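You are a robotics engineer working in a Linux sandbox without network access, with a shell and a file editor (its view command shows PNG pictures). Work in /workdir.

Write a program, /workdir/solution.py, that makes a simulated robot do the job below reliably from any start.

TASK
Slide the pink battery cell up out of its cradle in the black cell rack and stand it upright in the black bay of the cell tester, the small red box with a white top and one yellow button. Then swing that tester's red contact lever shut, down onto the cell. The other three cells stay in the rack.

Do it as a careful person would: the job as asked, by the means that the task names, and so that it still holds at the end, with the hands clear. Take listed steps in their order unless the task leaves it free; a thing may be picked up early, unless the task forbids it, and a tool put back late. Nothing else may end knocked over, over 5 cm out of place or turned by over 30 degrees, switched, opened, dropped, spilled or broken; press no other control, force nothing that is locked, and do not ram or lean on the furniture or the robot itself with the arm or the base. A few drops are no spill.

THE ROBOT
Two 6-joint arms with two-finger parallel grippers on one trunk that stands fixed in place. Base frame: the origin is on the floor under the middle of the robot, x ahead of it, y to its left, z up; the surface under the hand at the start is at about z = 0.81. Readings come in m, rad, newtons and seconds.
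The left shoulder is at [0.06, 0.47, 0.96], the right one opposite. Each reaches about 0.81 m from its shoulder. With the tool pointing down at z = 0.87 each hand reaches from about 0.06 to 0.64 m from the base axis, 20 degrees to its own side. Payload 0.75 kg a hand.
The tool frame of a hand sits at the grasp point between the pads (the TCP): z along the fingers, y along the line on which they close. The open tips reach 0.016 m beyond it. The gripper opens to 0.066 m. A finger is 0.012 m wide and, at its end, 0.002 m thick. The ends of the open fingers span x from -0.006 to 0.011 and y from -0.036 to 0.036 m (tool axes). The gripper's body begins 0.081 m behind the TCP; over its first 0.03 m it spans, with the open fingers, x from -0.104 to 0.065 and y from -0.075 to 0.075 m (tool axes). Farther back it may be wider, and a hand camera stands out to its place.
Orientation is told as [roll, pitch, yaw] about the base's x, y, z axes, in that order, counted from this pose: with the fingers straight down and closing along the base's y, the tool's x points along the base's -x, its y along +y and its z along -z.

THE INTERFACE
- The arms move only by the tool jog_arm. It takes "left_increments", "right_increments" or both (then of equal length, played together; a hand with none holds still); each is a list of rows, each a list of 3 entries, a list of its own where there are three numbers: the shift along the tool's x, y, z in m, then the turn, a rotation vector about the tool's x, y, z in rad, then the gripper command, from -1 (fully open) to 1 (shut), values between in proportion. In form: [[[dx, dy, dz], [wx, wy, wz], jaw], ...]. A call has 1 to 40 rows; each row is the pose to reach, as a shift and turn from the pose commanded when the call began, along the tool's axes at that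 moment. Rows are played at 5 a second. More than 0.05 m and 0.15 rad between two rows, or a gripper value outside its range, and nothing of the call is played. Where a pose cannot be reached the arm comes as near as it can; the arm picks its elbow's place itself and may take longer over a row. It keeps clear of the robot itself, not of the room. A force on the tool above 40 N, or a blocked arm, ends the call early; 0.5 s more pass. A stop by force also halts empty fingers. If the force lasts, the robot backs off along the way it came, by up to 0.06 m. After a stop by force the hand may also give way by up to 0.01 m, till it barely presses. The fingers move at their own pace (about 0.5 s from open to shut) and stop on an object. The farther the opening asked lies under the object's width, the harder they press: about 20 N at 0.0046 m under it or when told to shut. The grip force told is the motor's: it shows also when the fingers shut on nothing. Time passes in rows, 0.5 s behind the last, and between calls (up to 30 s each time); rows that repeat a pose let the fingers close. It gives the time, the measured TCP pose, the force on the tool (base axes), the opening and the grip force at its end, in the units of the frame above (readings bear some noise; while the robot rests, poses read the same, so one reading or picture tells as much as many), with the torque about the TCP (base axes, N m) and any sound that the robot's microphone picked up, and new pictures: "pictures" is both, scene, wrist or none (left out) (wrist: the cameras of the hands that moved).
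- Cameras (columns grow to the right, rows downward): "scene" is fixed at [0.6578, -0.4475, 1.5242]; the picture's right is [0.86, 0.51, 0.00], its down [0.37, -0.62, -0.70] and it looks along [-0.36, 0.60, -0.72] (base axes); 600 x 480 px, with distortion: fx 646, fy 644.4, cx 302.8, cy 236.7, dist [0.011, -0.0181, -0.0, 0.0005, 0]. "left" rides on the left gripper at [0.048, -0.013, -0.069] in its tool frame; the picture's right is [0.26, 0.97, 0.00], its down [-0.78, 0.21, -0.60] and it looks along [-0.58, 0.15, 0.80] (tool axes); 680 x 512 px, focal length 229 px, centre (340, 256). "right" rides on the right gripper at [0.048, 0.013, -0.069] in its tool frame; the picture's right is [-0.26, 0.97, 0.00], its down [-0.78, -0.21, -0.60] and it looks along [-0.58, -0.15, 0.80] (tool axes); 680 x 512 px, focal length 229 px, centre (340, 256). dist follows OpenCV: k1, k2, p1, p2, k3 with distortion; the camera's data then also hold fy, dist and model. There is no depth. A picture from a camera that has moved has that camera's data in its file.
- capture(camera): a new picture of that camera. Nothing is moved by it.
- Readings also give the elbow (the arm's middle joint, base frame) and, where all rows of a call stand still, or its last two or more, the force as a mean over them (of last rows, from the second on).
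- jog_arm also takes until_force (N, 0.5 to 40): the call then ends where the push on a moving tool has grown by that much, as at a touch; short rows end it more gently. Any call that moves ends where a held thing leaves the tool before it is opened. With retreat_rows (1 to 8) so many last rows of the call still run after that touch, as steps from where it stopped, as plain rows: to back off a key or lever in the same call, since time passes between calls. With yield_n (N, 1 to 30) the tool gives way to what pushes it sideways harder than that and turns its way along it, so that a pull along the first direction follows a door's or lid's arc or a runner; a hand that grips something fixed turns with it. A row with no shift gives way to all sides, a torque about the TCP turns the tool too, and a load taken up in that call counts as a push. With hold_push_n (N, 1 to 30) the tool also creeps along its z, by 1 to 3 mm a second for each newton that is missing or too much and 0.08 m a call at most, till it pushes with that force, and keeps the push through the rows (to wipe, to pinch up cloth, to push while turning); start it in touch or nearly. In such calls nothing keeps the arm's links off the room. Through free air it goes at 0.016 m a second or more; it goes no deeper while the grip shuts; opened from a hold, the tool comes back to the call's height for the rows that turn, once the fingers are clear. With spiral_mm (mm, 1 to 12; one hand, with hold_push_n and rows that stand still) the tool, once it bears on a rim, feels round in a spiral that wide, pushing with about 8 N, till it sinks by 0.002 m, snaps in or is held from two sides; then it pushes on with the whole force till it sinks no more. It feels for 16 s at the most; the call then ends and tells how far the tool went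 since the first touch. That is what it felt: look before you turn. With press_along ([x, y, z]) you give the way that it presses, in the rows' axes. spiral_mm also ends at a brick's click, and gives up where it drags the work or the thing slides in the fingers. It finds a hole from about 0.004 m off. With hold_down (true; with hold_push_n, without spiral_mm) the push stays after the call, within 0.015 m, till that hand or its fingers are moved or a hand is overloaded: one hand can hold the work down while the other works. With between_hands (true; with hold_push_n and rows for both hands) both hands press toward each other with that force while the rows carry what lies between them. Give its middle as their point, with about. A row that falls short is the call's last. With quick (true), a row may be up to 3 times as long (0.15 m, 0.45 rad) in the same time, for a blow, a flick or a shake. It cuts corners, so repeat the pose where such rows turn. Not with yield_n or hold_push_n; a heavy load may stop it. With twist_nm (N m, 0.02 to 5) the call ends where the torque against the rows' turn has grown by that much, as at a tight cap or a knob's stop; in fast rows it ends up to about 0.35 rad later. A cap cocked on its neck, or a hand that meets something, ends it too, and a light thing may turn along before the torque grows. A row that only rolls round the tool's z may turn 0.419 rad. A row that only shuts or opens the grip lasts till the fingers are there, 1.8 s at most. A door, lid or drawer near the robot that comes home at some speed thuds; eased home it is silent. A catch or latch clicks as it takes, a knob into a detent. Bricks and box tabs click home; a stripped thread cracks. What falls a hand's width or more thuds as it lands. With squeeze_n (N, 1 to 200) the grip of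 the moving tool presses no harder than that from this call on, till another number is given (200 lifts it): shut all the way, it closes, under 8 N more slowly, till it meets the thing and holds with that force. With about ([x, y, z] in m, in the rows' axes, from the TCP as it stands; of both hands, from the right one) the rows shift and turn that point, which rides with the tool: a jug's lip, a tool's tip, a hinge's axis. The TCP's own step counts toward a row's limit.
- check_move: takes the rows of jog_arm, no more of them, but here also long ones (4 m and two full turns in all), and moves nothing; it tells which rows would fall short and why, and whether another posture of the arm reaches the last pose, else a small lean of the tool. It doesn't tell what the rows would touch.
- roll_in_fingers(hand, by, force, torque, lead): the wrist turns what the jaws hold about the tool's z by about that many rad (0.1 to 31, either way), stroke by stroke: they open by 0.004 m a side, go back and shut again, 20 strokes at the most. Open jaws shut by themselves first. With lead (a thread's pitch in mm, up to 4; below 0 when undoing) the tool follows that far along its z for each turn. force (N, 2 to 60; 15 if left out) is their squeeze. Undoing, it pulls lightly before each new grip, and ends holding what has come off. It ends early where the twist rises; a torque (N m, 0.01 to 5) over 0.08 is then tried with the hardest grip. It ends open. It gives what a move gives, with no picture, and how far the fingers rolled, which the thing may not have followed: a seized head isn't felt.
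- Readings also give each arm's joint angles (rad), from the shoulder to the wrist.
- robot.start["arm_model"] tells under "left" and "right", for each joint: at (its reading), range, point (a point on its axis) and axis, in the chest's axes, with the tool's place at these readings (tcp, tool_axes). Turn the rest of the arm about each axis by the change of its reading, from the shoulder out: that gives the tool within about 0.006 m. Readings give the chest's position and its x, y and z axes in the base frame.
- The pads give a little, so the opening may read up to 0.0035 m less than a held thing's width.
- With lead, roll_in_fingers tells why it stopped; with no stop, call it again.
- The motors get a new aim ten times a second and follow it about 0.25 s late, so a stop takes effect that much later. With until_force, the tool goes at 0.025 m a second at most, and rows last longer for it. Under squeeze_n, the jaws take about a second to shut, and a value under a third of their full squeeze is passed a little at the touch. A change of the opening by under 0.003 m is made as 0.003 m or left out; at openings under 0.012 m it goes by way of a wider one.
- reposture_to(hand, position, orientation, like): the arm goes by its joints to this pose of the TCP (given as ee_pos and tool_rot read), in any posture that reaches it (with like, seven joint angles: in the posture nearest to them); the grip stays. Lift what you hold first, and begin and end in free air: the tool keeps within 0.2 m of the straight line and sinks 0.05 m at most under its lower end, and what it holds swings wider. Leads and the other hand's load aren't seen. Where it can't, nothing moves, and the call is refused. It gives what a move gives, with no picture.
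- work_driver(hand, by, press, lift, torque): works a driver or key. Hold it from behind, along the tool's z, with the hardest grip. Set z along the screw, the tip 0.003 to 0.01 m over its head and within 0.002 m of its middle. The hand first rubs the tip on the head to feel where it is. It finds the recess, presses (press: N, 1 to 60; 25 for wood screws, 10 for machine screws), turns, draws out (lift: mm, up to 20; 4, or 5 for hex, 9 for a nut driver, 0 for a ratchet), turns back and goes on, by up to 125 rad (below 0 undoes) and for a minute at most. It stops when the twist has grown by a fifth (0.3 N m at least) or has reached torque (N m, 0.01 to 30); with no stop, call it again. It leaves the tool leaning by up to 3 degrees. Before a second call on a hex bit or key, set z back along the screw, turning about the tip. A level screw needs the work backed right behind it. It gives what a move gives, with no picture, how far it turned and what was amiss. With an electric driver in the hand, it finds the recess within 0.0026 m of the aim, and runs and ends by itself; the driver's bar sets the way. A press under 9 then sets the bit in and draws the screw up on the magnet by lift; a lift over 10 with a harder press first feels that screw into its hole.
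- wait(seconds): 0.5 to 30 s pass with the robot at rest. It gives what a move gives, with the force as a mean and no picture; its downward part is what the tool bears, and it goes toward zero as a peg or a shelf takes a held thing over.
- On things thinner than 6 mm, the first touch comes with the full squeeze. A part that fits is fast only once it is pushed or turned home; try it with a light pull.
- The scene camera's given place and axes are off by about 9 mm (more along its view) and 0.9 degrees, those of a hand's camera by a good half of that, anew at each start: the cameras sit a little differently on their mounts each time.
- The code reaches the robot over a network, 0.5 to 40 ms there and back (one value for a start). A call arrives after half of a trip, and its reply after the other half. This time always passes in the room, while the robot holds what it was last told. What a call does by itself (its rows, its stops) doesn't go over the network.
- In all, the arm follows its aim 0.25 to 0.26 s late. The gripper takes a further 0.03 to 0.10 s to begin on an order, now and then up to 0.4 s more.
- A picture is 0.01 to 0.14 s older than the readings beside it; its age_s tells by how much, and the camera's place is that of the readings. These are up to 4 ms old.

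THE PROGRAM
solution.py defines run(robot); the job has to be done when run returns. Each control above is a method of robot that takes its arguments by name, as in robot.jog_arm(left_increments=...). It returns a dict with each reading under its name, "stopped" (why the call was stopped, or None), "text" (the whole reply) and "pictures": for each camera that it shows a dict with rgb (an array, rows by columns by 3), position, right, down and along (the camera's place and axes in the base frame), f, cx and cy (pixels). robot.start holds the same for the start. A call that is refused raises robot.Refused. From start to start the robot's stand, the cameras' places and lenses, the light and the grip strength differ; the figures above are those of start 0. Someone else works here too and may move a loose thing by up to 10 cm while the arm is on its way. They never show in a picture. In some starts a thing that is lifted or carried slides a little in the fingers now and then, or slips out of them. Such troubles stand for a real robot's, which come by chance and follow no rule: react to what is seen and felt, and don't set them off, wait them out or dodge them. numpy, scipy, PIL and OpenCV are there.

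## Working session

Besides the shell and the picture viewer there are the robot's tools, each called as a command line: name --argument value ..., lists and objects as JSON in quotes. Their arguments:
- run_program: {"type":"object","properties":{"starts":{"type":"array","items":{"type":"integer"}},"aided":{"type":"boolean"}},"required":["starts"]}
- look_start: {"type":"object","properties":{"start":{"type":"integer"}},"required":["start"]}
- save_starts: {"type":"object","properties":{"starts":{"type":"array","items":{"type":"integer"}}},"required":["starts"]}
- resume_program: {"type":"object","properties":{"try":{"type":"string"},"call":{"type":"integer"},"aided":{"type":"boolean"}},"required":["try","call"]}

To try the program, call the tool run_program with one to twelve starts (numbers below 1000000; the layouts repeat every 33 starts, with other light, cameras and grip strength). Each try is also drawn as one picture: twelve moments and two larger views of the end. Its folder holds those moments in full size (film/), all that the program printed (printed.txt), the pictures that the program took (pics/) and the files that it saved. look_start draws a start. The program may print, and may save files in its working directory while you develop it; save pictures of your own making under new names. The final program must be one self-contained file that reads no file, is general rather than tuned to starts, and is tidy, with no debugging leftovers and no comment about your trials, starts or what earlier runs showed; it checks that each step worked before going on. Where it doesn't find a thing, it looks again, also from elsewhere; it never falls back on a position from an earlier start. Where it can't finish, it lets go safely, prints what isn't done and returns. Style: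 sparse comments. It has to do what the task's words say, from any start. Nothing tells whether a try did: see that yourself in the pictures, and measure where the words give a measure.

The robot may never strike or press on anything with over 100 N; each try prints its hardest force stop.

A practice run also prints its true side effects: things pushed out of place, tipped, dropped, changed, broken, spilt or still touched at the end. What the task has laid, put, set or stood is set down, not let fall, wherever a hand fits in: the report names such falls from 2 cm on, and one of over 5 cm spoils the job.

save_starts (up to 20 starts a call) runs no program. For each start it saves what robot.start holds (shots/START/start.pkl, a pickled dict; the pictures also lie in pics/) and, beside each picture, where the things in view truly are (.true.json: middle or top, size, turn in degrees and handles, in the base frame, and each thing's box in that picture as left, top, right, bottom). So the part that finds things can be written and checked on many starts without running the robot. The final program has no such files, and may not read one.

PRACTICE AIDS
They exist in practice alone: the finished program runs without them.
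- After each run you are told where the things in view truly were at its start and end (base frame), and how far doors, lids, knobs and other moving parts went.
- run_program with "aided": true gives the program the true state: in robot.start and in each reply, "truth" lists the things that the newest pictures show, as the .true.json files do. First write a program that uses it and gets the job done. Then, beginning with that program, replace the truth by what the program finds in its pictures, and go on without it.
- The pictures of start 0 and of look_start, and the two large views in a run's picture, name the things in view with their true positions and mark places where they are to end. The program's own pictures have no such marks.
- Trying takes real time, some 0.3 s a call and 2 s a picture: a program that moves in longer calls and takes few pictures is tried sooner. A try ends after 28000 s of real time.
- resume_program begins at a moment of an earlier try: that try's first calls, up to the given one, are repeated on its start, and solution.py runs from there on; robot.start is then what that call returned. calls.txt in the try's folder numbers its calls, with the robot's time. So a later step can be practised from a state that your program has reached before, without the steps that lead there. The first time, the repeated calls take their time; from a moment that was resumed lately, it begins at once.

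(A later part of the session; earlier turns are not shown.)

```bash
cd /workdir && ls -la . dev runs && cat dev/p1_vision.py
```

```text
.:
total 40
drwxr-xr-x  7 agent agent 4096 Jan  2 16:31 .
drwxr-xr-x 22 root  root  4096 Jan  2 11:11 ..
drwxr-xr-x  2 agent agent 4096 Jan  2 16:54 dev
-rw-r--r--  1 agent agent  569 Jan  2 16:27 mont.py
drwxr-xr-x  2 agent agent 4096 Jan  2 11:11 pics
drwxr-xr-x  5 agent agent 4096 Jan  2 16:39 runs
drwxr-xr-x 35 agent agent 4096 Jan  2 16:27 shots
-rw-r--r--  1 agent agent 3910 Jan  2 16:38 solution.py
drwxr-xr-x  3 agent agent 4096 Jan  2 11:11 start0
-rw-r--r--  1 agent agent 1054 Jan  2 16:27 summ.py

dev:
total 175620
drwxr-xr-x 2 agent agent      4096 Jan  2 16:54 .
drwxr-xr-x 7 agent agent      4096 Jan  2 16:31 ..
-rw-r--r-- 1 agent agent      2335 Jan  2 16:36 ba.py
-rw-r--r-- 1 agent agent      1061 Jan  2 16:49 dims.pkl
-rw-r--r-- 1 agent agent      1174 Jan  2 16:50 dims2.pkl
-rw-r--r-- 1 agent agent      1093 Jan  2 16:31 e1.py
-rw-r--r-- 1 agent agent      1875 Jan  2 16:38 e2.py
-rw-r--r-- 1 agent agent 122640276 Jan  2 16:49 handfits.pkl
-rw-r--r-- 1 agent agent      1499 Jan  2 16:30 ik.py
-rw-r--r-- 1 agent agent      2044 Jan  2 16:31 lib0.py
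-rw-r--r-- 1 agent agent      3538 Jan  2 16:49 model.py
-rw-r--r-- 1 agent agent     17800 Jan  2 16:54 p1_vision.py
-rw-r--r-- 1 agent agent  28535960 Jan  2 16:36 scenefits.pkl
-rw-r--r-- 1 agent agent  28537138 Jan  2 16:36 scenefits2.pkl
-rw-r--r-- 1 agent agent       844 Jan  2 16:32 sheet.py
-rw-r--r-- 1 agent agent      1409 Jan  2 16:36 t1.py
-rw-r--r-- 1 agent agent      2954 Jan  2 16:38 t2.py
-rw-r--r-- 1 agent agent      3036 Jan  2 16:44 t3.py
-rw-r--r-- 1 agent agent      1461 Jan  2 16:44 t4.py
-rw-r--r-- 1 agent agent      1396 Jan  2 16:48 t5.py
-rw-r--r-- 1 agent agent       729 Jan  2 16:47 t6.py
-rw-r--r-- 1 agent agent       647 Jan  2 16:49 t7.py
-rw-r--r-- 1 agent agent      1240 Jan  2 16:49 t8.py
-rw-r--r-- 1 agent agent      1250 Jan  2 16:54 t9.py
-rw-r--r-- 1 agent agent      8558 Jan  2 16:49 vis.py

runs:
total 20
drwxr-xr-x 5 agent agent 4096 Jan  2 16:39 .
drwxr-xr-x 7 agent agent 4096 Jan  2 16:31 ..
drwxr-xr-x 4 agent agent 4096 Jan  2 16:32 003_start2
drwxr-xr-x 4 agent agent 4096 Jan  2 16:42 004_start1
drwxr-xr-x 4 agent agent 4096 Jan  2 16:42 004_start5
"""Move the pink cell from the rack into the tester's bay, then shut the contact lever on it.

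Things are modelled as convex solids whose outlines are fitted to the pictures. A fit from a hand
camera places the thing relative to that hand, which cancels the error of the arm's readings.
"""
import cv2
import numpy as np
from numpy.linalg import inv, norm
from scipy.spatial.transform import Rotation

DESK = 0.81
UP = np.array([0., 0., 1.])

# Sizes in m. The tester's and the rack's frames lie on the desk, the cell's at its foot.
CELL_RADIUS, CELL_LENGTH = 0.00918, 0.0645
BAY, BAY_RIM = np.array([-0.035, 0.028, 0.031]), 0.053
BUTTON = np.array([-0.03, -0.032, 0.037])
PIVOT, LEVER_LENGTH, LEVER_BACK = np.array([-0.035, 0.056, 0.099]), 0.0436, 0.0035
SEATS = [np.array([x, y, 0.0065]) for x in (-0.028, 0.028) for y in (-0.046, 0., 0.046)]
CRADLE_RIM = 0.027

BLACK, WHITE, STEEL, GLASS = (25, 25, 27), (240, 240, 228), (130, 130, 130), (190, 215, 195)
PINK, YELLOW, RED, GREY = (200, 105, 160), (240, 205, 20), (170, 35, 35), (170, 172, 178)


class Failed(Exception):
    pass


# ---------------------------------------------------------------- geometry

def turn(rotvec):
    return Rotation.from_rotvec(rotvec).as_matrix()


def rotvec(R):
    return Rotation.from_matrix(R).as_rotvec()


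def pose(R=np.eye(3), p=(0, 0, 0)):
    T = np.eye(4)
    T[:3, :3], T[:3, 3] = R, p
    return T


def shift(p):
    return pose(p=p)


def apply(T, P):
    return P @ T[:3, :3].T + T[:3, 3]


def angle_between(a, b):
    return np.degrees(np.arctan2(norm(np.cross(a, b)), np.dot(a, b)))


def hand_axes(heading, pitch):
    """Tool axes with the fingers raised by pitch from straight down, toward heading (degrees)."""
    return Rotation.from_euler('yz', [-pitch, heading], degrees=True).as_matrix() @ np.diag([-1., 1., -1.])


def box(x0, x1, y0, y1, z0, z1):
    return np.array([[x, y, z] for x in (x0, x1) for y in (y0, y1) for z in (z0, z1)])


def block(x, y, z0, z1):
    return box(-x, x, -y, y, z0, z1)


def lathe(*profile, n=32):
    a = np.arange(n) * 2 * np.pi / n
    return np.vstack([np.c_[r * np.cos(a), r * np.sin(a), np.full(n, z)] for r, z in profile])


# ---------------------------------------------------------------- models

class Solid:
    """Convex part. Higher layers cover lower ones; without a colour it only hides what is behind."""

    def __init__(self, points, colour, layer, traced=True):
        self.points, self.colour, self.layer = points, colour, layer
        self.traced = traced and colour is not None


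def cell_solid(foot=(0, 0, 0), colour=PINK, start=0.):
    r, top = CELL_RADIUS, CELL_LENGTH
    return Solid(lathe((r - .0006, start), (r, start + .001), (r, top - .001), (r - .0006, top)) + foot, colour, 4)


def seated_cell(foot, rim, colour=PINK):
    sunk = rim - foot[2]
    return [cell_solid(foot, colour, sunk + .003), Solid(lathe((.0105, sunk - .004), (.0105, sunk + .005)) + foot, None, 4.1)]


def tester_model():
    flat = np.array([1, 1, 0])
    post = np.vstack([block(.0043, .0034, .029, .094), block(.0052, .0025, .029, .094)])
    return [Solid(np.vstack([block(.0685, .057, .004, .0275), block(.0655, .06, .004, .0275)]), RED, 0, traced=False),
            Solid(block(.07, .06, .0287, .029), WHITE, 1),
            Solid(box(.0255, .0545, -.0432, .0432, .029, .0315), BLACK, 2),
            Solid(box(.0288, .0512, -.0399, .0399, .0314, .0315), GLASS, 3),
            Solid(lathe((.0124, .029), (.0124, .0323)) + BUTTON * flat, STEEL, 3),
            Solid(lathe((.009, .0323), (.009, .0375), (.008, .0385)) + BUTTON * flat, YELLOW, 4),
            Solid(block(.01385, .0139, .029, .05285) + BAY * flat, BLACK, 4),
            Solid(post + PIVOT * flat, BLACK, 4),
            Solid(block(.0085, .005, -.007, .005) + PIVOT, None, 5),
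            *(Solid(lathe((.0018, .029), (.0018, .0295), n=12) + [x, y, 0], STEEL, 2)
              for x in (-.0643, .0643) for y in (-.0539, .0539))]


def lever_frame(angle):
    return pose(turn([-np.radians(angle), 0, 0]), PIVOT)


def lever_solid(angle):
    return Solid(apply(lever_frame(angle), box(-.005, .005, -LEVER_LENGTH, -.005, -.0007, LEVER_BACK)), RED, 4)


def rack_model(cells):
    """cells: colour by seat number."""
    plate = np.vstack([block(.0497, .0697, .0019, .0031), block(.0487, .0687, .0004, .0039)])
    solids = [Solid(plate, BLACK, 0)] + [Solid(block(.0138, .0138, .004, .0267) + s * [1, 1, 0], BLACK, 1) for s in SEATS]
    for seat, colour in cells.items():
        solids += seated_cell(SEATS[seat], CRADLE_RIM, colour)
    return solids


def finger_model(opening):
    tip = box(-.0009, .009, .0001, .0017, .016, .016)
    waist = box(-.0135, .0163, .0035, .0175, -.02, -.02)
    root = np.vstack([box(-.014, .017, .002, .018, -.018, -.018), box(-.022, .027, .004, .028, -.046, -.046),
                      box(-.022, .02, .005, .03, -.062, -.062)])
    solids = []
    for side in (-1, 1):
        solids += [Solid((np.vstack([tip, waist]) + [0, opening / 2, 0]) * [1, side, 1], BLACK, 8),
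                   Solid((root + [0, opening / 2, 0]) * [1, side, 1], None, 9)]
    return solids


# ---------------------------------------------------------------- fitting outlines

class View:
    """A picture with its camera. T is the camera's pose; hidden marks pixels that show other things."""

    def __init__(self, picture):
        self.rgb = np.ascontiguousarray(picture['rgb'], np.float32)
        self.size = np.array(self.rgb.shape[1::-1])
        self.f = np.array([picture['f'], picture.get('fy', picture['f'])])
        self.centre = np.array([picture['cx'], picture['cy']]) - .5
        self.dist = np.array(picture.get('dist', np.zeros(5)), float)
        axes = Rotation.from_matrix(np.c_[picture['right'], picture['down'], picture['along']])
        self.T = pose(axes.as_matrix(), picture['position'])
        self.hidden = np.zeros(self.rgb.shape[:2], bool)
        self.blurred = {}

    def project(self, T, points):
        P = apply(inv(self.T) @ T, points)
        q = P[..., :2] / np.maximum(P[..., 2:], 1e-3)
        r2 = np.minimum((q * q).sum(-1, keepdims=True), 1)
        return q * (1 + self.dist[0] * r2 + self.dist[1] * r2 * r2) * self.f + self.centre

    def depth(self, T, points):
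        return apply(inv(self.T) @ T, points)[..., 2]

    def on_level(self, pixel, z):
        ray = self.T[:3, :3] @ np.r_[(pixel - self.centre) / self.f, 1]
        return self.T[:3, 3] + ray * (z - self.T[2, 3]) / min(ray[2], -1e-3)

    def colours(self, pixels, blur=0):
        if blur and blur not in self.blurred:
            self.blurred[blur] = cv2.GaussianBlur(self.rgb, (0, 0), blur)
        image, mode = (self.blurred[blur], cv2.INTER_NEAREST) if blur else (self.rgb, cv2.INTER_CUBIC)
        u, v = np.moveaxis(np.float32(pixels), -1, 0)
        return cv2.remap(image, np.ascontiguousarray(u), np.ascontiguousarray(v), mode, borderMode=cv2.BORDER_REPLICATE)

    def lookup(self, image, pixels):
        u, v = np.clip(np.round(pixels).astype(int), 0, self.size - 1).T
        return image[v, u]

    def draw(self, solids, T):
        """Which solid each pixel shows, the corners of each one's outline, and the drawing order."""
        eye = (inv(T) @ self.T)[:2, 3]
        order = sorted(range(len(solids)), key=lambda i: (solids[i].layer, -norm(solids[i].points[:, :2].mean(0) - eye)))
        label = np.full(self.hidden.shape, -1, np.int32)
        corners = {}
        for i in order:
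            points = solids[i].points[self.depth(T, solids[i].points) > .004]
            if len(points) > 3:
                pixels = self.project(T, points)
                hull = cv2.convexHull(np.float32(pixels), returnPoints=False).ravel()
                cv2.fillConvexPoly(label, np.int32(np.round(pixels[hull] * 16)), i, shift=4)
                corners[i] = points[hull]
        return label, corners, np.argsort(order)

    def hide(self, solids, T, margin=4):
        covered = np.uint8(self.draw(solids, T)[0] >= 0)
        self.hidden = self.hidden | (cv2.dilate(covered, np.ones((2 * margin + 1,) * 2, np.uint8)) > 0)

    def blobs(self, hues, saturation):
        """Pixels of each patch of that colour, largest first, with the colour cast taken out."""
        cast = np.median(self.rgb[self.rgb.min(2) > np.percentile(self.rgb.min(2), 70) - 1], 0)
        hsv = cv2.cvtColor(np.float32(self.soft_colours() / cast), cv2.COLOR_RGB2HSV)
        mask = (hsv[..., 0] > hues[0]) & (hsv[..., 0] < hues[1]) & (hsv[..., 1] > saturation) & (hsv[..., 2] > .25)
        mask = cv2.morphologyEx(np.uint8(mask), cv2.MORPH_OPEN, np.ones((2, 2), np.uint8))
        _, label, stats, _ = cv2.connectedComponentsWithStats(mask)
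        ranked = 1 + np.argsort(-stats[1:, cv2.CC_STAT_AREA])
        return [np.argwhere(label == i)[:, ::-1] for i in ranked[:40] if stats[i, cv2.CC_STAT_AREA] >= 12]

    def soft_colours(self):
        return cv2.GaussianBlur(self.rgb, (0, 0), .7)


def colour_step(inner, outer):
    """Change of colour from outside to inside an outline. Against an unknown ground only hue is relied on."""
    inner = np.array(inner, float)
    if outer is None:
        outer = np.full(3, inner.mean()) if np.ptp(inner) > 60 else GREY
    return inner - outer


def outline(view, solids, T, gap=3.):
    """Visible outline samples: points, pixels, outward normals, expected colour steps; None if too few."""
    label, corners, rank = view.draw(solids, T)
    found = []
    for i, V in corners.items():
        if not solids[i].traced:
            continue
        pixels, depth = view.project(T, V), view.depth(T, V)
        sides = np.roll(pixels, -1, 0) - pixels
        length = norm(sides, axis=1) + 1e-9
        start = np.cumsum(length) - length
        s = np.arange(gap / 2, min(length.sum(), 6000), gap)
        a = np.searchsorted(start, s, 'right') - 1
        b = (a + 1) % len(V)
        t = (s - start[a]) / length[a]
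        t = (t * depth[a] / (t * depth[a] + (1 - t) * depth[b]))[:, None]
        X = V[a] * (1 - t) + V[b] * t
        x = view.project(T, X)
        n = sides[a, ::-1] * [1, -1] / length[a, None]
        n *= np.sign(((x - pixels.mean(0)) * n).sum(1))[:, None]
        behind = view.lookup(label, x + 2.7 * n)
        ok = (x > 5).all(1) & (x < view.size - 6).all(1) & ~view.lookup(view.hidden, x)
        ok &= (view.lookup(label, x - 1.7 * n) == i) & (view.lookup(label, x + 1.6 * n) == behind)
        for j in np.unique(behind[ok]):
            if j >= 0 and (rank[j] >= rank[i] or solids[j].colour in (None, solids[i].colour)):
                continue
            use = ok & (behind == j)
            step = colour_step(solids[i].colour, solids[j].colour if j >= 0 else None)
            found.append(np.c_[X[use], x[use], n[use], np.tile(step, (use.sum(), 1))])
    return np.split(np.vstack(found), [3, 5, 7], 1) if sum(map(len, found)) >= 12 else None


def find_edges(view, x, n, step, reach):
    """For each sample the nearest clear edge along its normal, and how far it is to be trusted."""
    s = np.arange(-reach - 1.5, reach + 1.6, .5)
    line = x[:, None] + s[:, None] * n[:, None]
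    profile = sum(view.colours(line + k * n[:, None, ::-1] * [-1, 1]) for k in (-1, 0, 1)) / 3
    change, s = profile[:, :-4] - profile[:, 4:], s[2:-2]
    g = norm(change, axis=2) * ((change * step[:, None]).sum(2) > 0)
    peak = (g[:, 1:-1] >= g[:, :-2]) & (g[:, 1:-1] > g[:, 2:])
    merit = peak * np.sqrt(g[:, 1:-1]) * np.exp(-.5 * (s[1:-1] / reach) ** 2)
    k = merit.argmax(1) + 1
    before, top, after = (g[np.arange(len(x)), k + d] for d in (-1, 0, 1))
    offset = s[k] + np.clip(.25 * (before - after) / np.minimum(before - 2 * top + after, -1e-6), -.5, .5)
    return x + offset[:, None] * n, np.clip((top - 8) / 30, 0, 1) * (merit.max(1) > 0)


def refine(view, solids, T, prior, doubt, reaches=(6, 4, 3, 2, 2)):
    """Pose that puts the outline on the edges, and the share of the outline that then lies on one.

    doubt: how far the pose may lie from prior, as three shifts and three turns in the model's axes.
    """
    stiffness = 1 / np.square(doubt)
    share = 0
    for reach in reaches:
        samples = outline(view, solids, T)
        if samples is None:
            return T, 0
        X, x, n, step = samples
        edges, trust = find_edges(view, x, n, step, reach)
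        for i in range(4):
            miss = ((view.project(T, X) - edges) * n).sum(1)
            moved = [view.project(T @ pose(turn(d[3:]), d[:3]), X) for d in np.eye(6) * 1e-5]
            J = (((moved - edges) * n).sum(2) - miss).T / 1e-5
            scale = max(.4, reach / (2 + 1.5 * i))
            w = trust / (1 + (miss / scale) ** 2) ** 2 / (2 * scale) ** 2
            D = inv(prior) @ T
            pull = stiffness * np.r_[D[:3, 3], rotvec(D[:3, :3])]
            d = -np.linalg.solve(J.T @ (J * w[:, None]) + np.diag(stiffness), J.T @ (w * miss) + pull)
            T = T @ pose(turn(d[3:]), d[:3])
        share = np.mean((np.abs(miss) < .8) & (trust > .15))
    return T, share


def match(view, samples, T, moves, width):
    """How well the colours on both sides of the outline agree, for each move (shift, turn) of the model."""
    X, _, n, step = (a[::max(1, len(a) // 150)] for a in samples)
    middle = samples[0].mean(0)
    x = view.project(T, (X - middle) @ turn(moves[:, 3:]).transpose(0, 2, 1) + middle + moves[:, None, :3])
    change = view.colours(x - width * n, width / 2) - view.colours(x + width * n, width / 2)
    return np.clip(1.5 * (change * step).sum(2) / (step * step).sum(1), -1, 1).mean(1)


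def search(view, solids, T, doubt):
    """Random search round T that narrows down on the best matches."""
    samples = outline(view, solids, T)
    if samples is None:
        return T
    rng = np.random.default_rng(0)
    pixels = max(doubt[:3]) * view.f[0] / np.median(view.depth(T, samples[0]))
    best = np.zeros((1, 6))
    for part, count in ((1, 1500), (.4, 800), (.2, 800), (.1, 500)):
        spread = np.multiply(doubt, [part] * 3 + [max(part, .3)] * 3)
        moves = np.vstack([best, best[rng.integers(len(best), size=count)] + rng.normal(size=(count, 6)) * spread])
        score = match(view, samples, T, moves, int(np.clip(pixels * part * .4, 2, 9)))
        best = moves[np.argsort(-score)[:int(40 * part) + 4]]
    middle = samples[0].mean(0)
    return T @ pose(turn(best[0, 3:]), middle + best[0, :3]) @ shift(-middle)


def fit(view, solids, guess, doubt):
    """The better of a fit from the guess and, unless that is plainly right, one from a search round it."""
    best = refine(view, solids, guess, guess, doubt)
    if best[1] < .8:
        best = max(best, refine(view, solids, search(view, solids, guess, doubt), guess, doubt), key=lambda f: f[1])
    return best


# ---------------------------------------------------------------- finding things

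FOUND = .6
ROUGH = [.01, .01, .01, .04, .04, .06]


def locate(view, patches, area, variants):
    """Look for a model on the desk round coloured patches of about that area.

    variants: (solids, the patch's place in them). Gives the pose and the variant's number, or None.
    """
    trials = []
    moves = np.array([[x, y, 0, 0, 0, 0] for x in np.linspace(-.008, .008, 5) for y in np.linspace(-.008, .008, 5)])
    for patch in patches:
        spot = view.on_level(patch.mean(0), DESK + variants[0][1][2])
        scale = view.f[0] / view.depth(np.eye(4), spot)
        if not (.25 < spot[0] < .68 and abs(spot[1]) < .6 and .15 < len(patch) / (area * scale ** 2) < 2.5):
            continue
        for number, (solids, place) in enumerate(variants):
            for heading in np.radians(np.arange(0, 360, 12)):
                T = pose(turn(heading * UP), spot) @ shift(-place)
                samples = outline(view, solids, T, gap=4)
                if samples is not None:
                    score = match(view, samples, T, moves, int(np.clip(.005 * scale, 2, 9)))
                    trials.append((score.max(), T @ shift(moves[score.argmax(), :3]), number))
    trials.sort(key=lambda t: -t[0])
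    fits = [(*fit(view, variants[number][0], T, ROUGH), number) for _, T, number in trials[:4]]
    T, share, number = max(fits, key=lambda f: f[1], default=(None, 0, 0))
    return (T, number) if share > FOUND else None


def pink_patches(view):
    return view.blobs((302, 348), .2)


class Tester:
    name = 'cell tester'

    def __init__(self):
        self.T, self.solids = None, tester_model()

    def find(self, view):
        found = locate(view, view.blobs((38, 68), .45), 3e-4, [(self.solids, BUTTON)])
        if found:
            self.T = found[0]
        return bool(found)


class Rack:
    name = 'rack with the pink cell'

    def __init__(self):
        self.T, self.solids, self.seat, self.cells = None, None, None, {}

    def find(self, view):
        # The rack looks the same from both sides, so one row of seats covers all cases.
        variants = [(rack_model({seat: PINK}), SEATS[seat] + .042 * UP) for seat in range(3)]
        found = locate(view, pink_patches(view), 7e-4, variants)
        if not found:
            return False
        self.T, self.seat = found
        self.cells = {self.seat: PINK}
        for seat in set(range(len(SEATS))) - {self.seat}:
            self.solids = rack_model(self.cells)
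            side = view.project(self.T, SEATS[seat] + np.linspace(.04, .056, 9)[:, None] * UP)
            colour = tuple(np.median(view.colours(side[None])[0], 0).tolist())
            samples = outline(view, [cell_solid(SEATS[seat], colour, .03)], self.T) if np.ptp(colour) > 60 else None
            if samples is not None and match(view, samples, self.T, np.zeros((1, 6)), 2)[0] > .4:
                self.cells[seat] = colour
        self.solids = rack_model(self.cells)
        return True
```

```bash
cd /workdir && cat dev/ik.py dev/lib0.py dev/e2.py dev/sheet.py
```

```text
import pickle,numpy as np
from scipy.spatial.transform import Rotation as Rot
from scipy.optimize import least_squares
s=pickle.load(open('/workdir/shots/0/start.pkl','rb'))
def fk(m,q):
    R=np.eye(3);t=np.zeros(3);pts=[]
    for a,p,q0,qi in zip(m['axis'],m['point'],m['at'],q):
        p=np.array(p);pts.append(R@p+t)
        Ri=Rot.from_rotvec(np.array(a)*(qi-q0)).as_matrix()
        t=t+R@(p-Ri@p);R=R@Ri
    return R@np.array(m['tcp'])+t+[0,0,.96],R@np.array(m['tool_axes']).T,np.array(pts)+[0,0,.96]
def ori(az,th): return Rot.from_euler('xyz',[0,-th,az],degrees=True).as_matrix()@np.diag([-1,1,-1.])
def ik(m,p,R):
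    def f(q):
        a,b,_=fk(m,q);return np.r_[a-p,.2*Rot.from_matrix(b@R.T).as_rotvec(),1e-4*(q-m['at'])]
    r=least_squares(f,m['at']);return r.x,np.linalg.norm(r.fun[:6])
if __name__=='__main__':
  for h in ['left','right']:
    m=s['arm_model'][h];P=np.array(m['point'])
    print(h,np.linalg.norm(P[3]-P[1]),np.linalg.norm(P[5]-P[3]),np.linalg.norm(m['tcp']-P[5]))
  for h,p in [('left',(.535,-.072,.9)),('left',(.535,-.022,.9)),('left',(.535,.028,.9)),('left',(.522,.13,.87)),('right',(.522,.08,.87)),('right',(.522,.13,.87)),('right',(.535,-.072,.9)),('right',(.535,.028,.9))]:
    print(h,p)
    for az in ([0,-10,-20] if h=='left' else [0,15,30]):
      for th in [45,60,70]:
        q,e=ik(s['arm_model'][h],np.array(p),ori(az,th));_,_,P=fk(s['arm_model'][h],q)
        print('  ',az,th,np.round(q,2),'%.4f'%e,'%.3f'%np.linalg.norm(P[5]-P[1]),np.round(P[3],2))
import numpy as np, pickle, cv2
from scipy.spatial.transform import Rotation as Rot
np.set_printoptions(precision=4, suppress=True, linewidth=160)
R0 = np.diag([-1., 1., -1.])
def ori(az, th, roll=0):
    return Rot.from_euler('xyz', [0, -th, az], degrees=True).as_matrix() @ R0 @ Rot.from_euler('z', roll, degrees=True).as_matrix()
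LOG = []
class Arm:
    def __init__(s, robot, side):
        s.robot, s.side, s.jaw = robot, side, -1.
        s.take(robot.start)
    def take(s, r):
        s.r = r
        s.p = np.array(r[s.side + '_ee_pos'])
        s.R = Rot.from_euler('xyz', r[s.side + '_tool_rot']).as_matrix() @ R0
        s.F = np.array(r[s.side + '_force'])
        s.open = r[s.side + '_opening']
        return r
    def jog(s, dp, dw=(0, 0, 0), jaw=None, step=.03, hold=0, **kw):
        if jaw is not None: s.jaw = jaw
        dp = s.R.T @ np.array(dp, float); dw = s.R.T @ np.array(dw, float)
        n = int(max(1, np.ceil(np.linalg.norm(dp) / step), np.ceil(np.linalg.norm(dw) / .12)))
        rows = [[list(dp * min(k, n) / n), list(dw * min(k, n) / n), s.jaw] for k in range(1, n + 1 + hold)]
        r = s.take(s.robot.jog_arm(**{s.side + '_increments': rows}, **kw))
        if r['stopped']: print('STOP', r['stopped'])
        return r
    def err(s, p, R):
        return np.array(p) - s.p, Rot.from_matrix(R @ s.R.T).as_rotvec()
    def go(s, p, R, n=2, **kw):
        for i in range(n):
            dp, dw = s.err(p, R)
            s.jog(dp, dw, **kw)
            dp, dw = s.err(p, R)
            print(' go', s.side, 'err mm', dp * 1e3, 'deg', np.degrees(dw), 'F', s.F, 't', s.r['time'])
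    def snap(s, tag, cams=None):
        for c in cams or [s.side]:
            r = s.robot.capture(camera=c)
            LOG.append(dict(tag=tag, cam=c, r={k: v for k, v in r.items()}, last={k: v for k, v in s.r.items() if k != 'pictures'}))
        pickle.dump(LOG, open('log.pkl', 'wb'))
def truth(r, name):
    t = r['truth']
    if isinstance(t, dict): t = t.get('things', t)
    return [x for x in t if x['name'] == name]
def run(robot):
    A = {'left': Arm(robot, 'left'), 'right': Arm(robot, 'right')}
    tr = robot.start['truth']
    bay = np.array([t for t in tr if t['name'] == 'cell tester bay'][0]['top'])
    cell = bay + [-.013, .152, .027]
    A['right'].go([.35, -.33, 1.08], ori(20, 20), n=1)
    for side, sg in (('left', 1), ('right', -1)):
        a = A[side]
        a.go([.45, sg * .33 if side == 'left' else -.2, .96], ori(0, 0), n=1)
        for j in (-1, -.3, .2, .45, .8):
            a.jog([0, 0, 0], jaw=j); a.snap('jaw')
        a.jog([0, 0, .1], jaw=-1)
        a.go([.35, sg * .33, 1.08], ori(-sg * 20, 20), n=1)
    for side, sg in (('right', -1), ('left', 1)):
        a = A[side]
        a.go(bay + [-.1, sg * .05, .16], ori(-sg * 25, 35), n=2); a.snap('t')
        a.go(bay + [-.06, sg * .03, .13], ori(-sg * 25, 50), n=2); a.snap('t')
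        a.go(bay + [-.06, 0, .09], ori(-sg * 10, 60), n=2, jaw=.4); a.snap('t')
        a.go(bay + [-.05, 0, .07], ori(-sg * 10, 65), n=2); a.snap('t')
        if side == 'right':
            a.go(bay + [-.1, sg * .05, .16], ori(-sg * 25, 35), n=1, jaw=-1)
            a.go([.35, sg * .33, 1.08], ori(-sg * 20, 20), n=1)
    a = A['left']
    a.go(bay + [-.04, 0, .075], ori(-8, 65), n=3)
    steps = []
    for ax, seq in ((1, [-1] * 6 + [1] * 10 + [-1] * 4), (2, [1] * 6 + [-1] * 10 + [1] * 4), (0, [-1] * 6 + [1] * 10 + [-1] * 4)):
        for k, s in enumerate(seq):
            d = np.zeros(3); d[ax] = s * .002
            a.jog(d); steps.append((d, {k: v for k, v in a.r.items() if k not in ('pictures', 'truth')}))
            if k % 2: a.snap('step%d' % (len(steps) - 1))
    pickle.dump(steps, open('steps.pkl', 'wb'))
    a.go(cell + [-.08, 0, .11], ori(-8, 55), n=2, jaw=-.3); a.snap('r')
    a.go(cell + [-.06, 0, .05], ori(-8, 60), n=2); a.snap('r')
    a.go(cell + [-.045, 0, .015], ori(-8, 65), n=2); a.snap('r')
import sys,pickle,numpy as np
from PIL import Image,ImageDraw
def sheet(ims,out,cols=3,labels=None,scale=1):
    h=max(i.shape[0] for i in ims);w=max(i.shape[1] for i in ims)
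    rows=(len(ims)+cols-1)//cols
    M=Image.new('RGB',(w*cols,h*rows));d=ImageDraw.Draw(M)
    for k,i in enumerate(ims):
        M.paste(Image.fromarray(i),(k%cols*w,k//cols*h))
        if labels:d.text((k%cols*w+4,k//cols*h+4),str(labels[k]),fill=(255,255,0))
    if scale!=1:M=M.resize((int(M.width*scale),int(M.height*scale)),Image.BICUBIC)
    M.save(out)
if __name__=='__main__':
    L=pickle.load(open(sys.argv[1],'rb'))
    L=[l for l in L if l['cam'] in sys.argv[2].split(',')]
    if len(sys.argv)>3: L=[l for l in L if l['tag'] in sys.argv[3].split(',')]
    sheet([l['r']['pictures'][l['cam']]['rgb'] for l in L],'/tmp/s.png',labels=[l['tag'] for l in L])
```

```bash
cd /workdir && python3 dev/sheet.py runs/004_start1/log.pkl left t,r,step1 && python3 -c "
import pickle
s=pickle.load(open('shots/0/start.pkl','rb'))
print(s.keys()); print(s['arm_model']['left']); print(s['text'])
L=pickle.load(open('runs/004_start1/log.pkl','rb'))
print(L[-1]['last']['text']); print(L[-1]['last'].keys()); print(L[-1]['r'].keys())
for t in L[-1]['r']['truth']: print(t)
"; cat dev/t4.py; cat dev/t9.py
```

```text
dict_keys(['stopped', 'text', 'time', 'left_ee_pos', 'left_tool_rot', 'left_force', 'left_torque', 'left_opening', 'left_gripper_force', 'left_joint angles', 'left_elbow', 'right_ee_pos', 'right_tool_rot', 'right_force', 'right_torque', 'right_opening', 'right_gripper_force', 'right_joint angles', 'right_elbow', 'chest position', 'chest axes', 'pictures', 'arm_model'])
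{'at': [1.06064, 0.35587, 0.0, 0.9814, -0.00035, 1.81636, 1.05994], 'range': [[-3.05433, 3.05433], [-1.81514, 1.22173], [0.0, 0.0], [0.03491, 3.10669], [-3.05433, 3.05433], [-1.8326, 2.19911], [-3.05433, 3.05433]], 'point': [[0.06, 0.47, -0.0481], [0.06, 0.47, 0.0], [0.06, 0.47, 0.0], [0.1383, 0.3301, 0.2604], [0.2333, 0.1603, 0.3067], [0.2808, 0.0754, 0.3299], [0.2802, 0.0765, 0.2251]], 'axis': [[0.0, 0.0, -1.0], [0.8726, 0.4883, 0.0], [0.0, 0.0, 0.0], [0.8726, 0.4883, 0.0], [-0.4751, 0.849, -0.2314], [0.8726, 0.4884, 0.0003], [0.0056, -0.0108, 0.9999]], 'slides': [False, False, False, False, False, False, False], 'tcp': [0.2798, 0.0775, 0.1301], 'tool_axes': [[-1.0, -0.0002, 0.0048], [-0.0001, 0.9999, 0.0108], [-0.0048, 0.0108, -0.9999]]}
time: 0.0
left_ee_pos: [0.28, 0.0775, 1.09]
left_tool_rot: [0.011, 0.005, 0.0]
left_force: [-1.2, -0.6, 0.6]
left_torque: [0.05, -0.01, 0.0]
left_opening: 0.066
left_gripper_force: 0.1
left_joint angles: [1.061, 0.356, 0.0, 0.981, 0.0, 1.817, 1.059]
left_elbow: [0.1381, 0.3299, 1.22]
right_ee_pos: [0.3524, -0.2252, 1.0517]
right_tool_rot: [-0.005, 0.011, 0.002]
right_force: [0.0, -0.4, -1.0]
right_torque: [0.01, -0.01, -0.02]
right_opening: 0.066
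right_gripper_force: 0.1
right_joint angles: [0.695, 0.08, 0.0, 1.499, 0.003, 1.573, 0.693]
right_elbow: [0.124, -0.416, 1.2539]
chest position: [-0.0, 0.0001, 0.9597]
chest axes: [[1.0, 0.0, 0.0], [0.0, 1.0, 0.0], [0.0, 0.0, 1.0]]
time: 98.9
left_ee_pos: [0.4772, 0.1793, 0.8825]
left_tool_rot: [0.007, -1.138, -0.15]
left_force: [-0.1, -2.9, 5.2]
left_torque: [-0.09, 0.45, -0.19]
left_opening: 0.0429
left_gripper_force: 0.0
left_joint angles: [0.84, 0.428, 0.0, 2.08, -2.061, 0.723, 2.524]
left_elbow: [0.1789, 0.3368, 1.2079]
right_ee_pos: [0.3503, -0.3323, 1.0888]
right_tool_rot: [0.042, -0.368, 0.333]
right_force: [11.3, 6.5, 5.3]
right_torque: [0.08, -0.37, -0.07]
right_opening: 0.0657
right_gripper_force: 0.1
right_joint angles: [0.442, -0.363, 0.0, 1.888, 0.002, 1.246, 0.099]
right_elbow: [0.014, -0.4921, 1.262]
left joints allow a turn about the tool's z of: [5.585, -0.524]
chest position: [0.0, 0.0001, 0.9601]
chest axes: [[1.0, 0.0, 0.0], [0.0, 1.0, 0.0], [0.0, 0.0, 1.0]]
dict_keys(['stopped', 'text', 'time', 'left_ee_pos', 'left_tool_rot', 'left_force', 'left_torque', 'left_opening', 'left_gripper_force', 'left_joint angles', 'left_elbow', 'right_ee_pos', 'right_tool_rot', 'right_force', 'right_torque', 'right_opening', 'right_gripper_force', 'right_joint angles', 'right_elbow', "left joints allow a turn about the tool's z of", 'chest position', 'chest axes', 'truth'])
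dict_keys(['stopped', 'text', 'taken', 'truth', 'pictures'])
{'name': 'battery cell', 'centre': [0.522, 0.18, 0.849], 'size': [0.018, 0.018, 0.064], 'yaw': -90.0, 'tilt': 0, 'foot_top_z': [0.817, 0.881]}
{'name': 'cell tester bay', 'top': [0.535, 0.028, 0.841], 'size': [0.02, 0.02], 'yaw': -90.0}
{'name': 'cell tester bay contact lever', 'centre': [0.535, 0.059, 0.93], 'handles': [[0.535, 0.061, 0.946]], 'moves': 'turns', 'axis': [-1.0, 0.0, 0.0], 'pivot': [0.535, 0.056, 0.909], 'now': 95.0, 'shut_open': [0.0, 95.0]}
{'name': 'battery cell', 'centre': [0.522, 0.134, 0.849], 'size': [0.018, 0.018, 0.064], 'yaw': -90.0, 'tilt': 0, 'foot_top_z': [0.817, 0.881]}
{'name': 'battery cell', 'centre': [0.522, 0.226, 0.849], 'size': [0.018, 0.018, 0.064], 'yaw': -90.0, 'tilt': 0, 'foot_top_z': [0.817, 0.881]}
{'name': 'cell rack', 'centre': [0.55, 0.18, 0.823], 'size': [0.14, 0.1, 0.027], 'yaw': -90.0, 'tilt': 0, 'foot_top_z': [0.81, 0.837]}
{'name': 'battery cell', 'centre': [0.578, 0.226, 0.849], 'size': [0.018, 0.018, 0.064], 'yaw': -90.0, 'tilt': 0, 'foot_top_z': [0.817, 0.881]}
{'name': 'cell tester', 'centre': [0.57, 0.0, 0.862], 'size': [0.12, 0.14, 0.104], 'yaw': -90.0, 'tilt': 0, 'foot_top_z': [0.81, 0.914]}
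{'name': 'cell tester test button', 'centre': [0.54, -0.032, 0.843], 'handles': [[0.54, -0.032, 0.848]], 'moves': 'slides', 'axis': [0.0, 0.0, -1.0], 'now': -0.0, 'shut_open': [0.0, 0.003]}
{'name': 'second power console voltage knob', 'centre': [0.691, 0.32, 0.925], 'handles': [[0.687, 0.32, 0.925]], 'moves': 'turns', 'axis': [1.0, 0.0, 0.0], 'pivot': [0.701, 0.32, 0.925], 'now': -0.0, 'shut_open': [0.0, 228.0]}
{'name': 'clamp meter second range knob', 'centre': [0.525, -0.265, 0.854], 'handles': [[0.525, -0.265, 0.858]], 'moves': 'turns', 'axis': [0.0, 0.0, -1.0], 'pivot': [0.525, -0.265, 0.844], 'now': 0.0, 'shut_open': [0.0, 150.0]}
{'name': 'clamp meter', 'centre': [0.526, -0.267, 0.827], 'size': [0.066, 0.206, 0.034], 'yaw': -168.0, 'tilt': 0, 'foot_top_z': [0.81, 0.844]}
{'name': 'second clamp meter jaw trigger', 'centre': [0.56, -0.311, 0.827], 'handles': [[0.576, -0.265, 0.827]], 'moves': 'turns', 'axis': [0.0, 0.0, 1.0], 'pivot': [0.546, -0.306, 0.827], 'now': -0.0, 'shut_open': [0.0, 28.0]}
{'name': 'second power console direct voltage knob', 'centre': [0.691, -0.29, 0.93], 'handles': [[0.687, -0.29, 0.93]], 'moves': 'turns', 'axis': [1.0, 0.0, 0.0], 'pivot': [0.701, -0.29, 0.93], 'now': 0.0, 'shut_open': [0.0, 240.0]}
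{'name': 'second power console direct current switch', 'centre': [0.695, -0.19, 0.91], 'handles': [[0.691, -0.19, 0.9]], 'moves': 'turns', 'axis': [0.0, -1.0, 0.0], 'pivot': [0.697, -0.19, 0.91], 'now': -7.0, 'shut_open': [-7.0, 7.0]}
{'name': 'second power console start button', 'centre': [0.695, 0.512, 0.89], 'handles': [[0.69, 0.512, 0.89]], 'moves': 'slides', 'axis': [1.0, 0.0, 0.0], 'now': -0.0, 'shut_open': [0.0, 0.003]}
import pickle,numpy as np,sys
sys.path.insert(0,'/workdir/dev')
from scipy.spatial.transform import Rotation as Rot
np.set_printoptions(precision=2,suppress=True,linewidth=200)
from ik import fk
I=[0,1,3,4,5,6]
def jac(m,q):
    p,R,_=fk(m,q);J=[]
    for j in I:
        d=np.zeros(7);d[j]=1e-5;p2,R2,_=fk(m,q+d);J.append(np.r_[p2-p,Rot.from_matrix(R2@R.T).as_rotvec()]/1e-5)
    return np.array(J).T
if __name__=='__main__':
  for n in(1,5):
    m=pickle.load(open(f'/workdir/shots/{n}/start.pkl','rb'))['arm_model']['left']
    st=pickle.load(open(f'/workdir/runs/004_start{n}/steps.pkl','rb'))
    q0=np.array(st[0][1]['left_joint angles']);qc=q0.copy();E=[];TA=[];DQ=[];prev=q0
    print(q0, (fk(m,q0)[0]-st[0][1]['left_ee_pos'])*1e3)
    for k,(d,r) in enumerate(st):
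        q=np.array(r['left_joint angles'])
        if k: qc[I]+=np.linalg.solve(jac(m,qc),np.r_[d,0,0,0])
        tau=jac(m,q).T@np.r_[r['left_force'],r['left_torque']]
        E.append((qc-q)[I]);TA.append(tau);DQ.append((q-prev)[I]);prev=q
    E,TA,DQ=map(np.array,(E,TA,DQ))
    for j in range(6):
        a=np.polyfit(E[:,j],TA[:,j],1)
        up=DQ[:,j]>.0025;dn=DQ[:,j]<-.0025
        print(j,'kp %.1f res %.2f'%(a[0],np.std(TA[:,j]-np.polyval(a,E[:,j]))),'tau up %.2f(%.2f) dn %.2f(%.2f)'%(TA[up,j].mean(),TA[up,j].std(),TA[dn,j].mean(),TA[dn,j].std()),'e up %.1f(%.1f) dn %.1f(%.1f)'%(E[up,j].mean()*1e3,E[up,j].std()*1e3,E[dn,j].mean()*1e3,E[dn,j].std()*1e3),up.sum(),dn.sum())
import sys,pickle,json,time;sys.path.insert(0,'/workdir/dev')
from p1_vision import *
import p1_vision as P
np.set_printoptions(precision=1,suppress=True,linewidth=200)
def ty(i):
    for c in('scene','left','right'):
        for t in json.load(open(f'/workdir/shots/{i}/pics/000_{c}.true.json'))['things']:
            if t['name']=='cell tester':return t['centre'][1]
for i in range(33):
    s=pickle.load(open(f'/workdir/shots/{i}/start.pkl','rb'));t0=time.time();line='%d'%i
    for c in('scene','left','right'):
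        v=View(s['pictures'][c]);line+=' |'+c[0]
        if c!='scene':
            T=pose(Rotation.from_euler('xyz',s[c+'_tool_rot']).as_matrix()@np.diag([-1,1,-1]),s[c+'_ee_pos'])
            T2,sh=fit(v,finger_model(.066),T,[.005]*3+[.006]*3);line+=' f%.2f'%sh
            v.T=T@inv(T2)@v.T;v.hide(finger_model(.066),T)
        for th,p in((Tester(),[.57,ty(i),.81]),(Rack(),[.55,ty(i)+.18,.81])):
            if th.find(v):
                line+=' %s %d %d %.2f'%(th.name[0],norm(th.T[:3,3]-p)*1e3,np.degrees(np.arctan2(th.T[1,0],th.T[0,0])),refine(v,th.solids,th.T,th.T,ROUGH,(2,))[1])
                if th.name[0]=='r':line+=' '+''.join(map(str,th.cells))
            else: line+=' -'
    print(line,'%.1fs'%(time.time()-t0))
```

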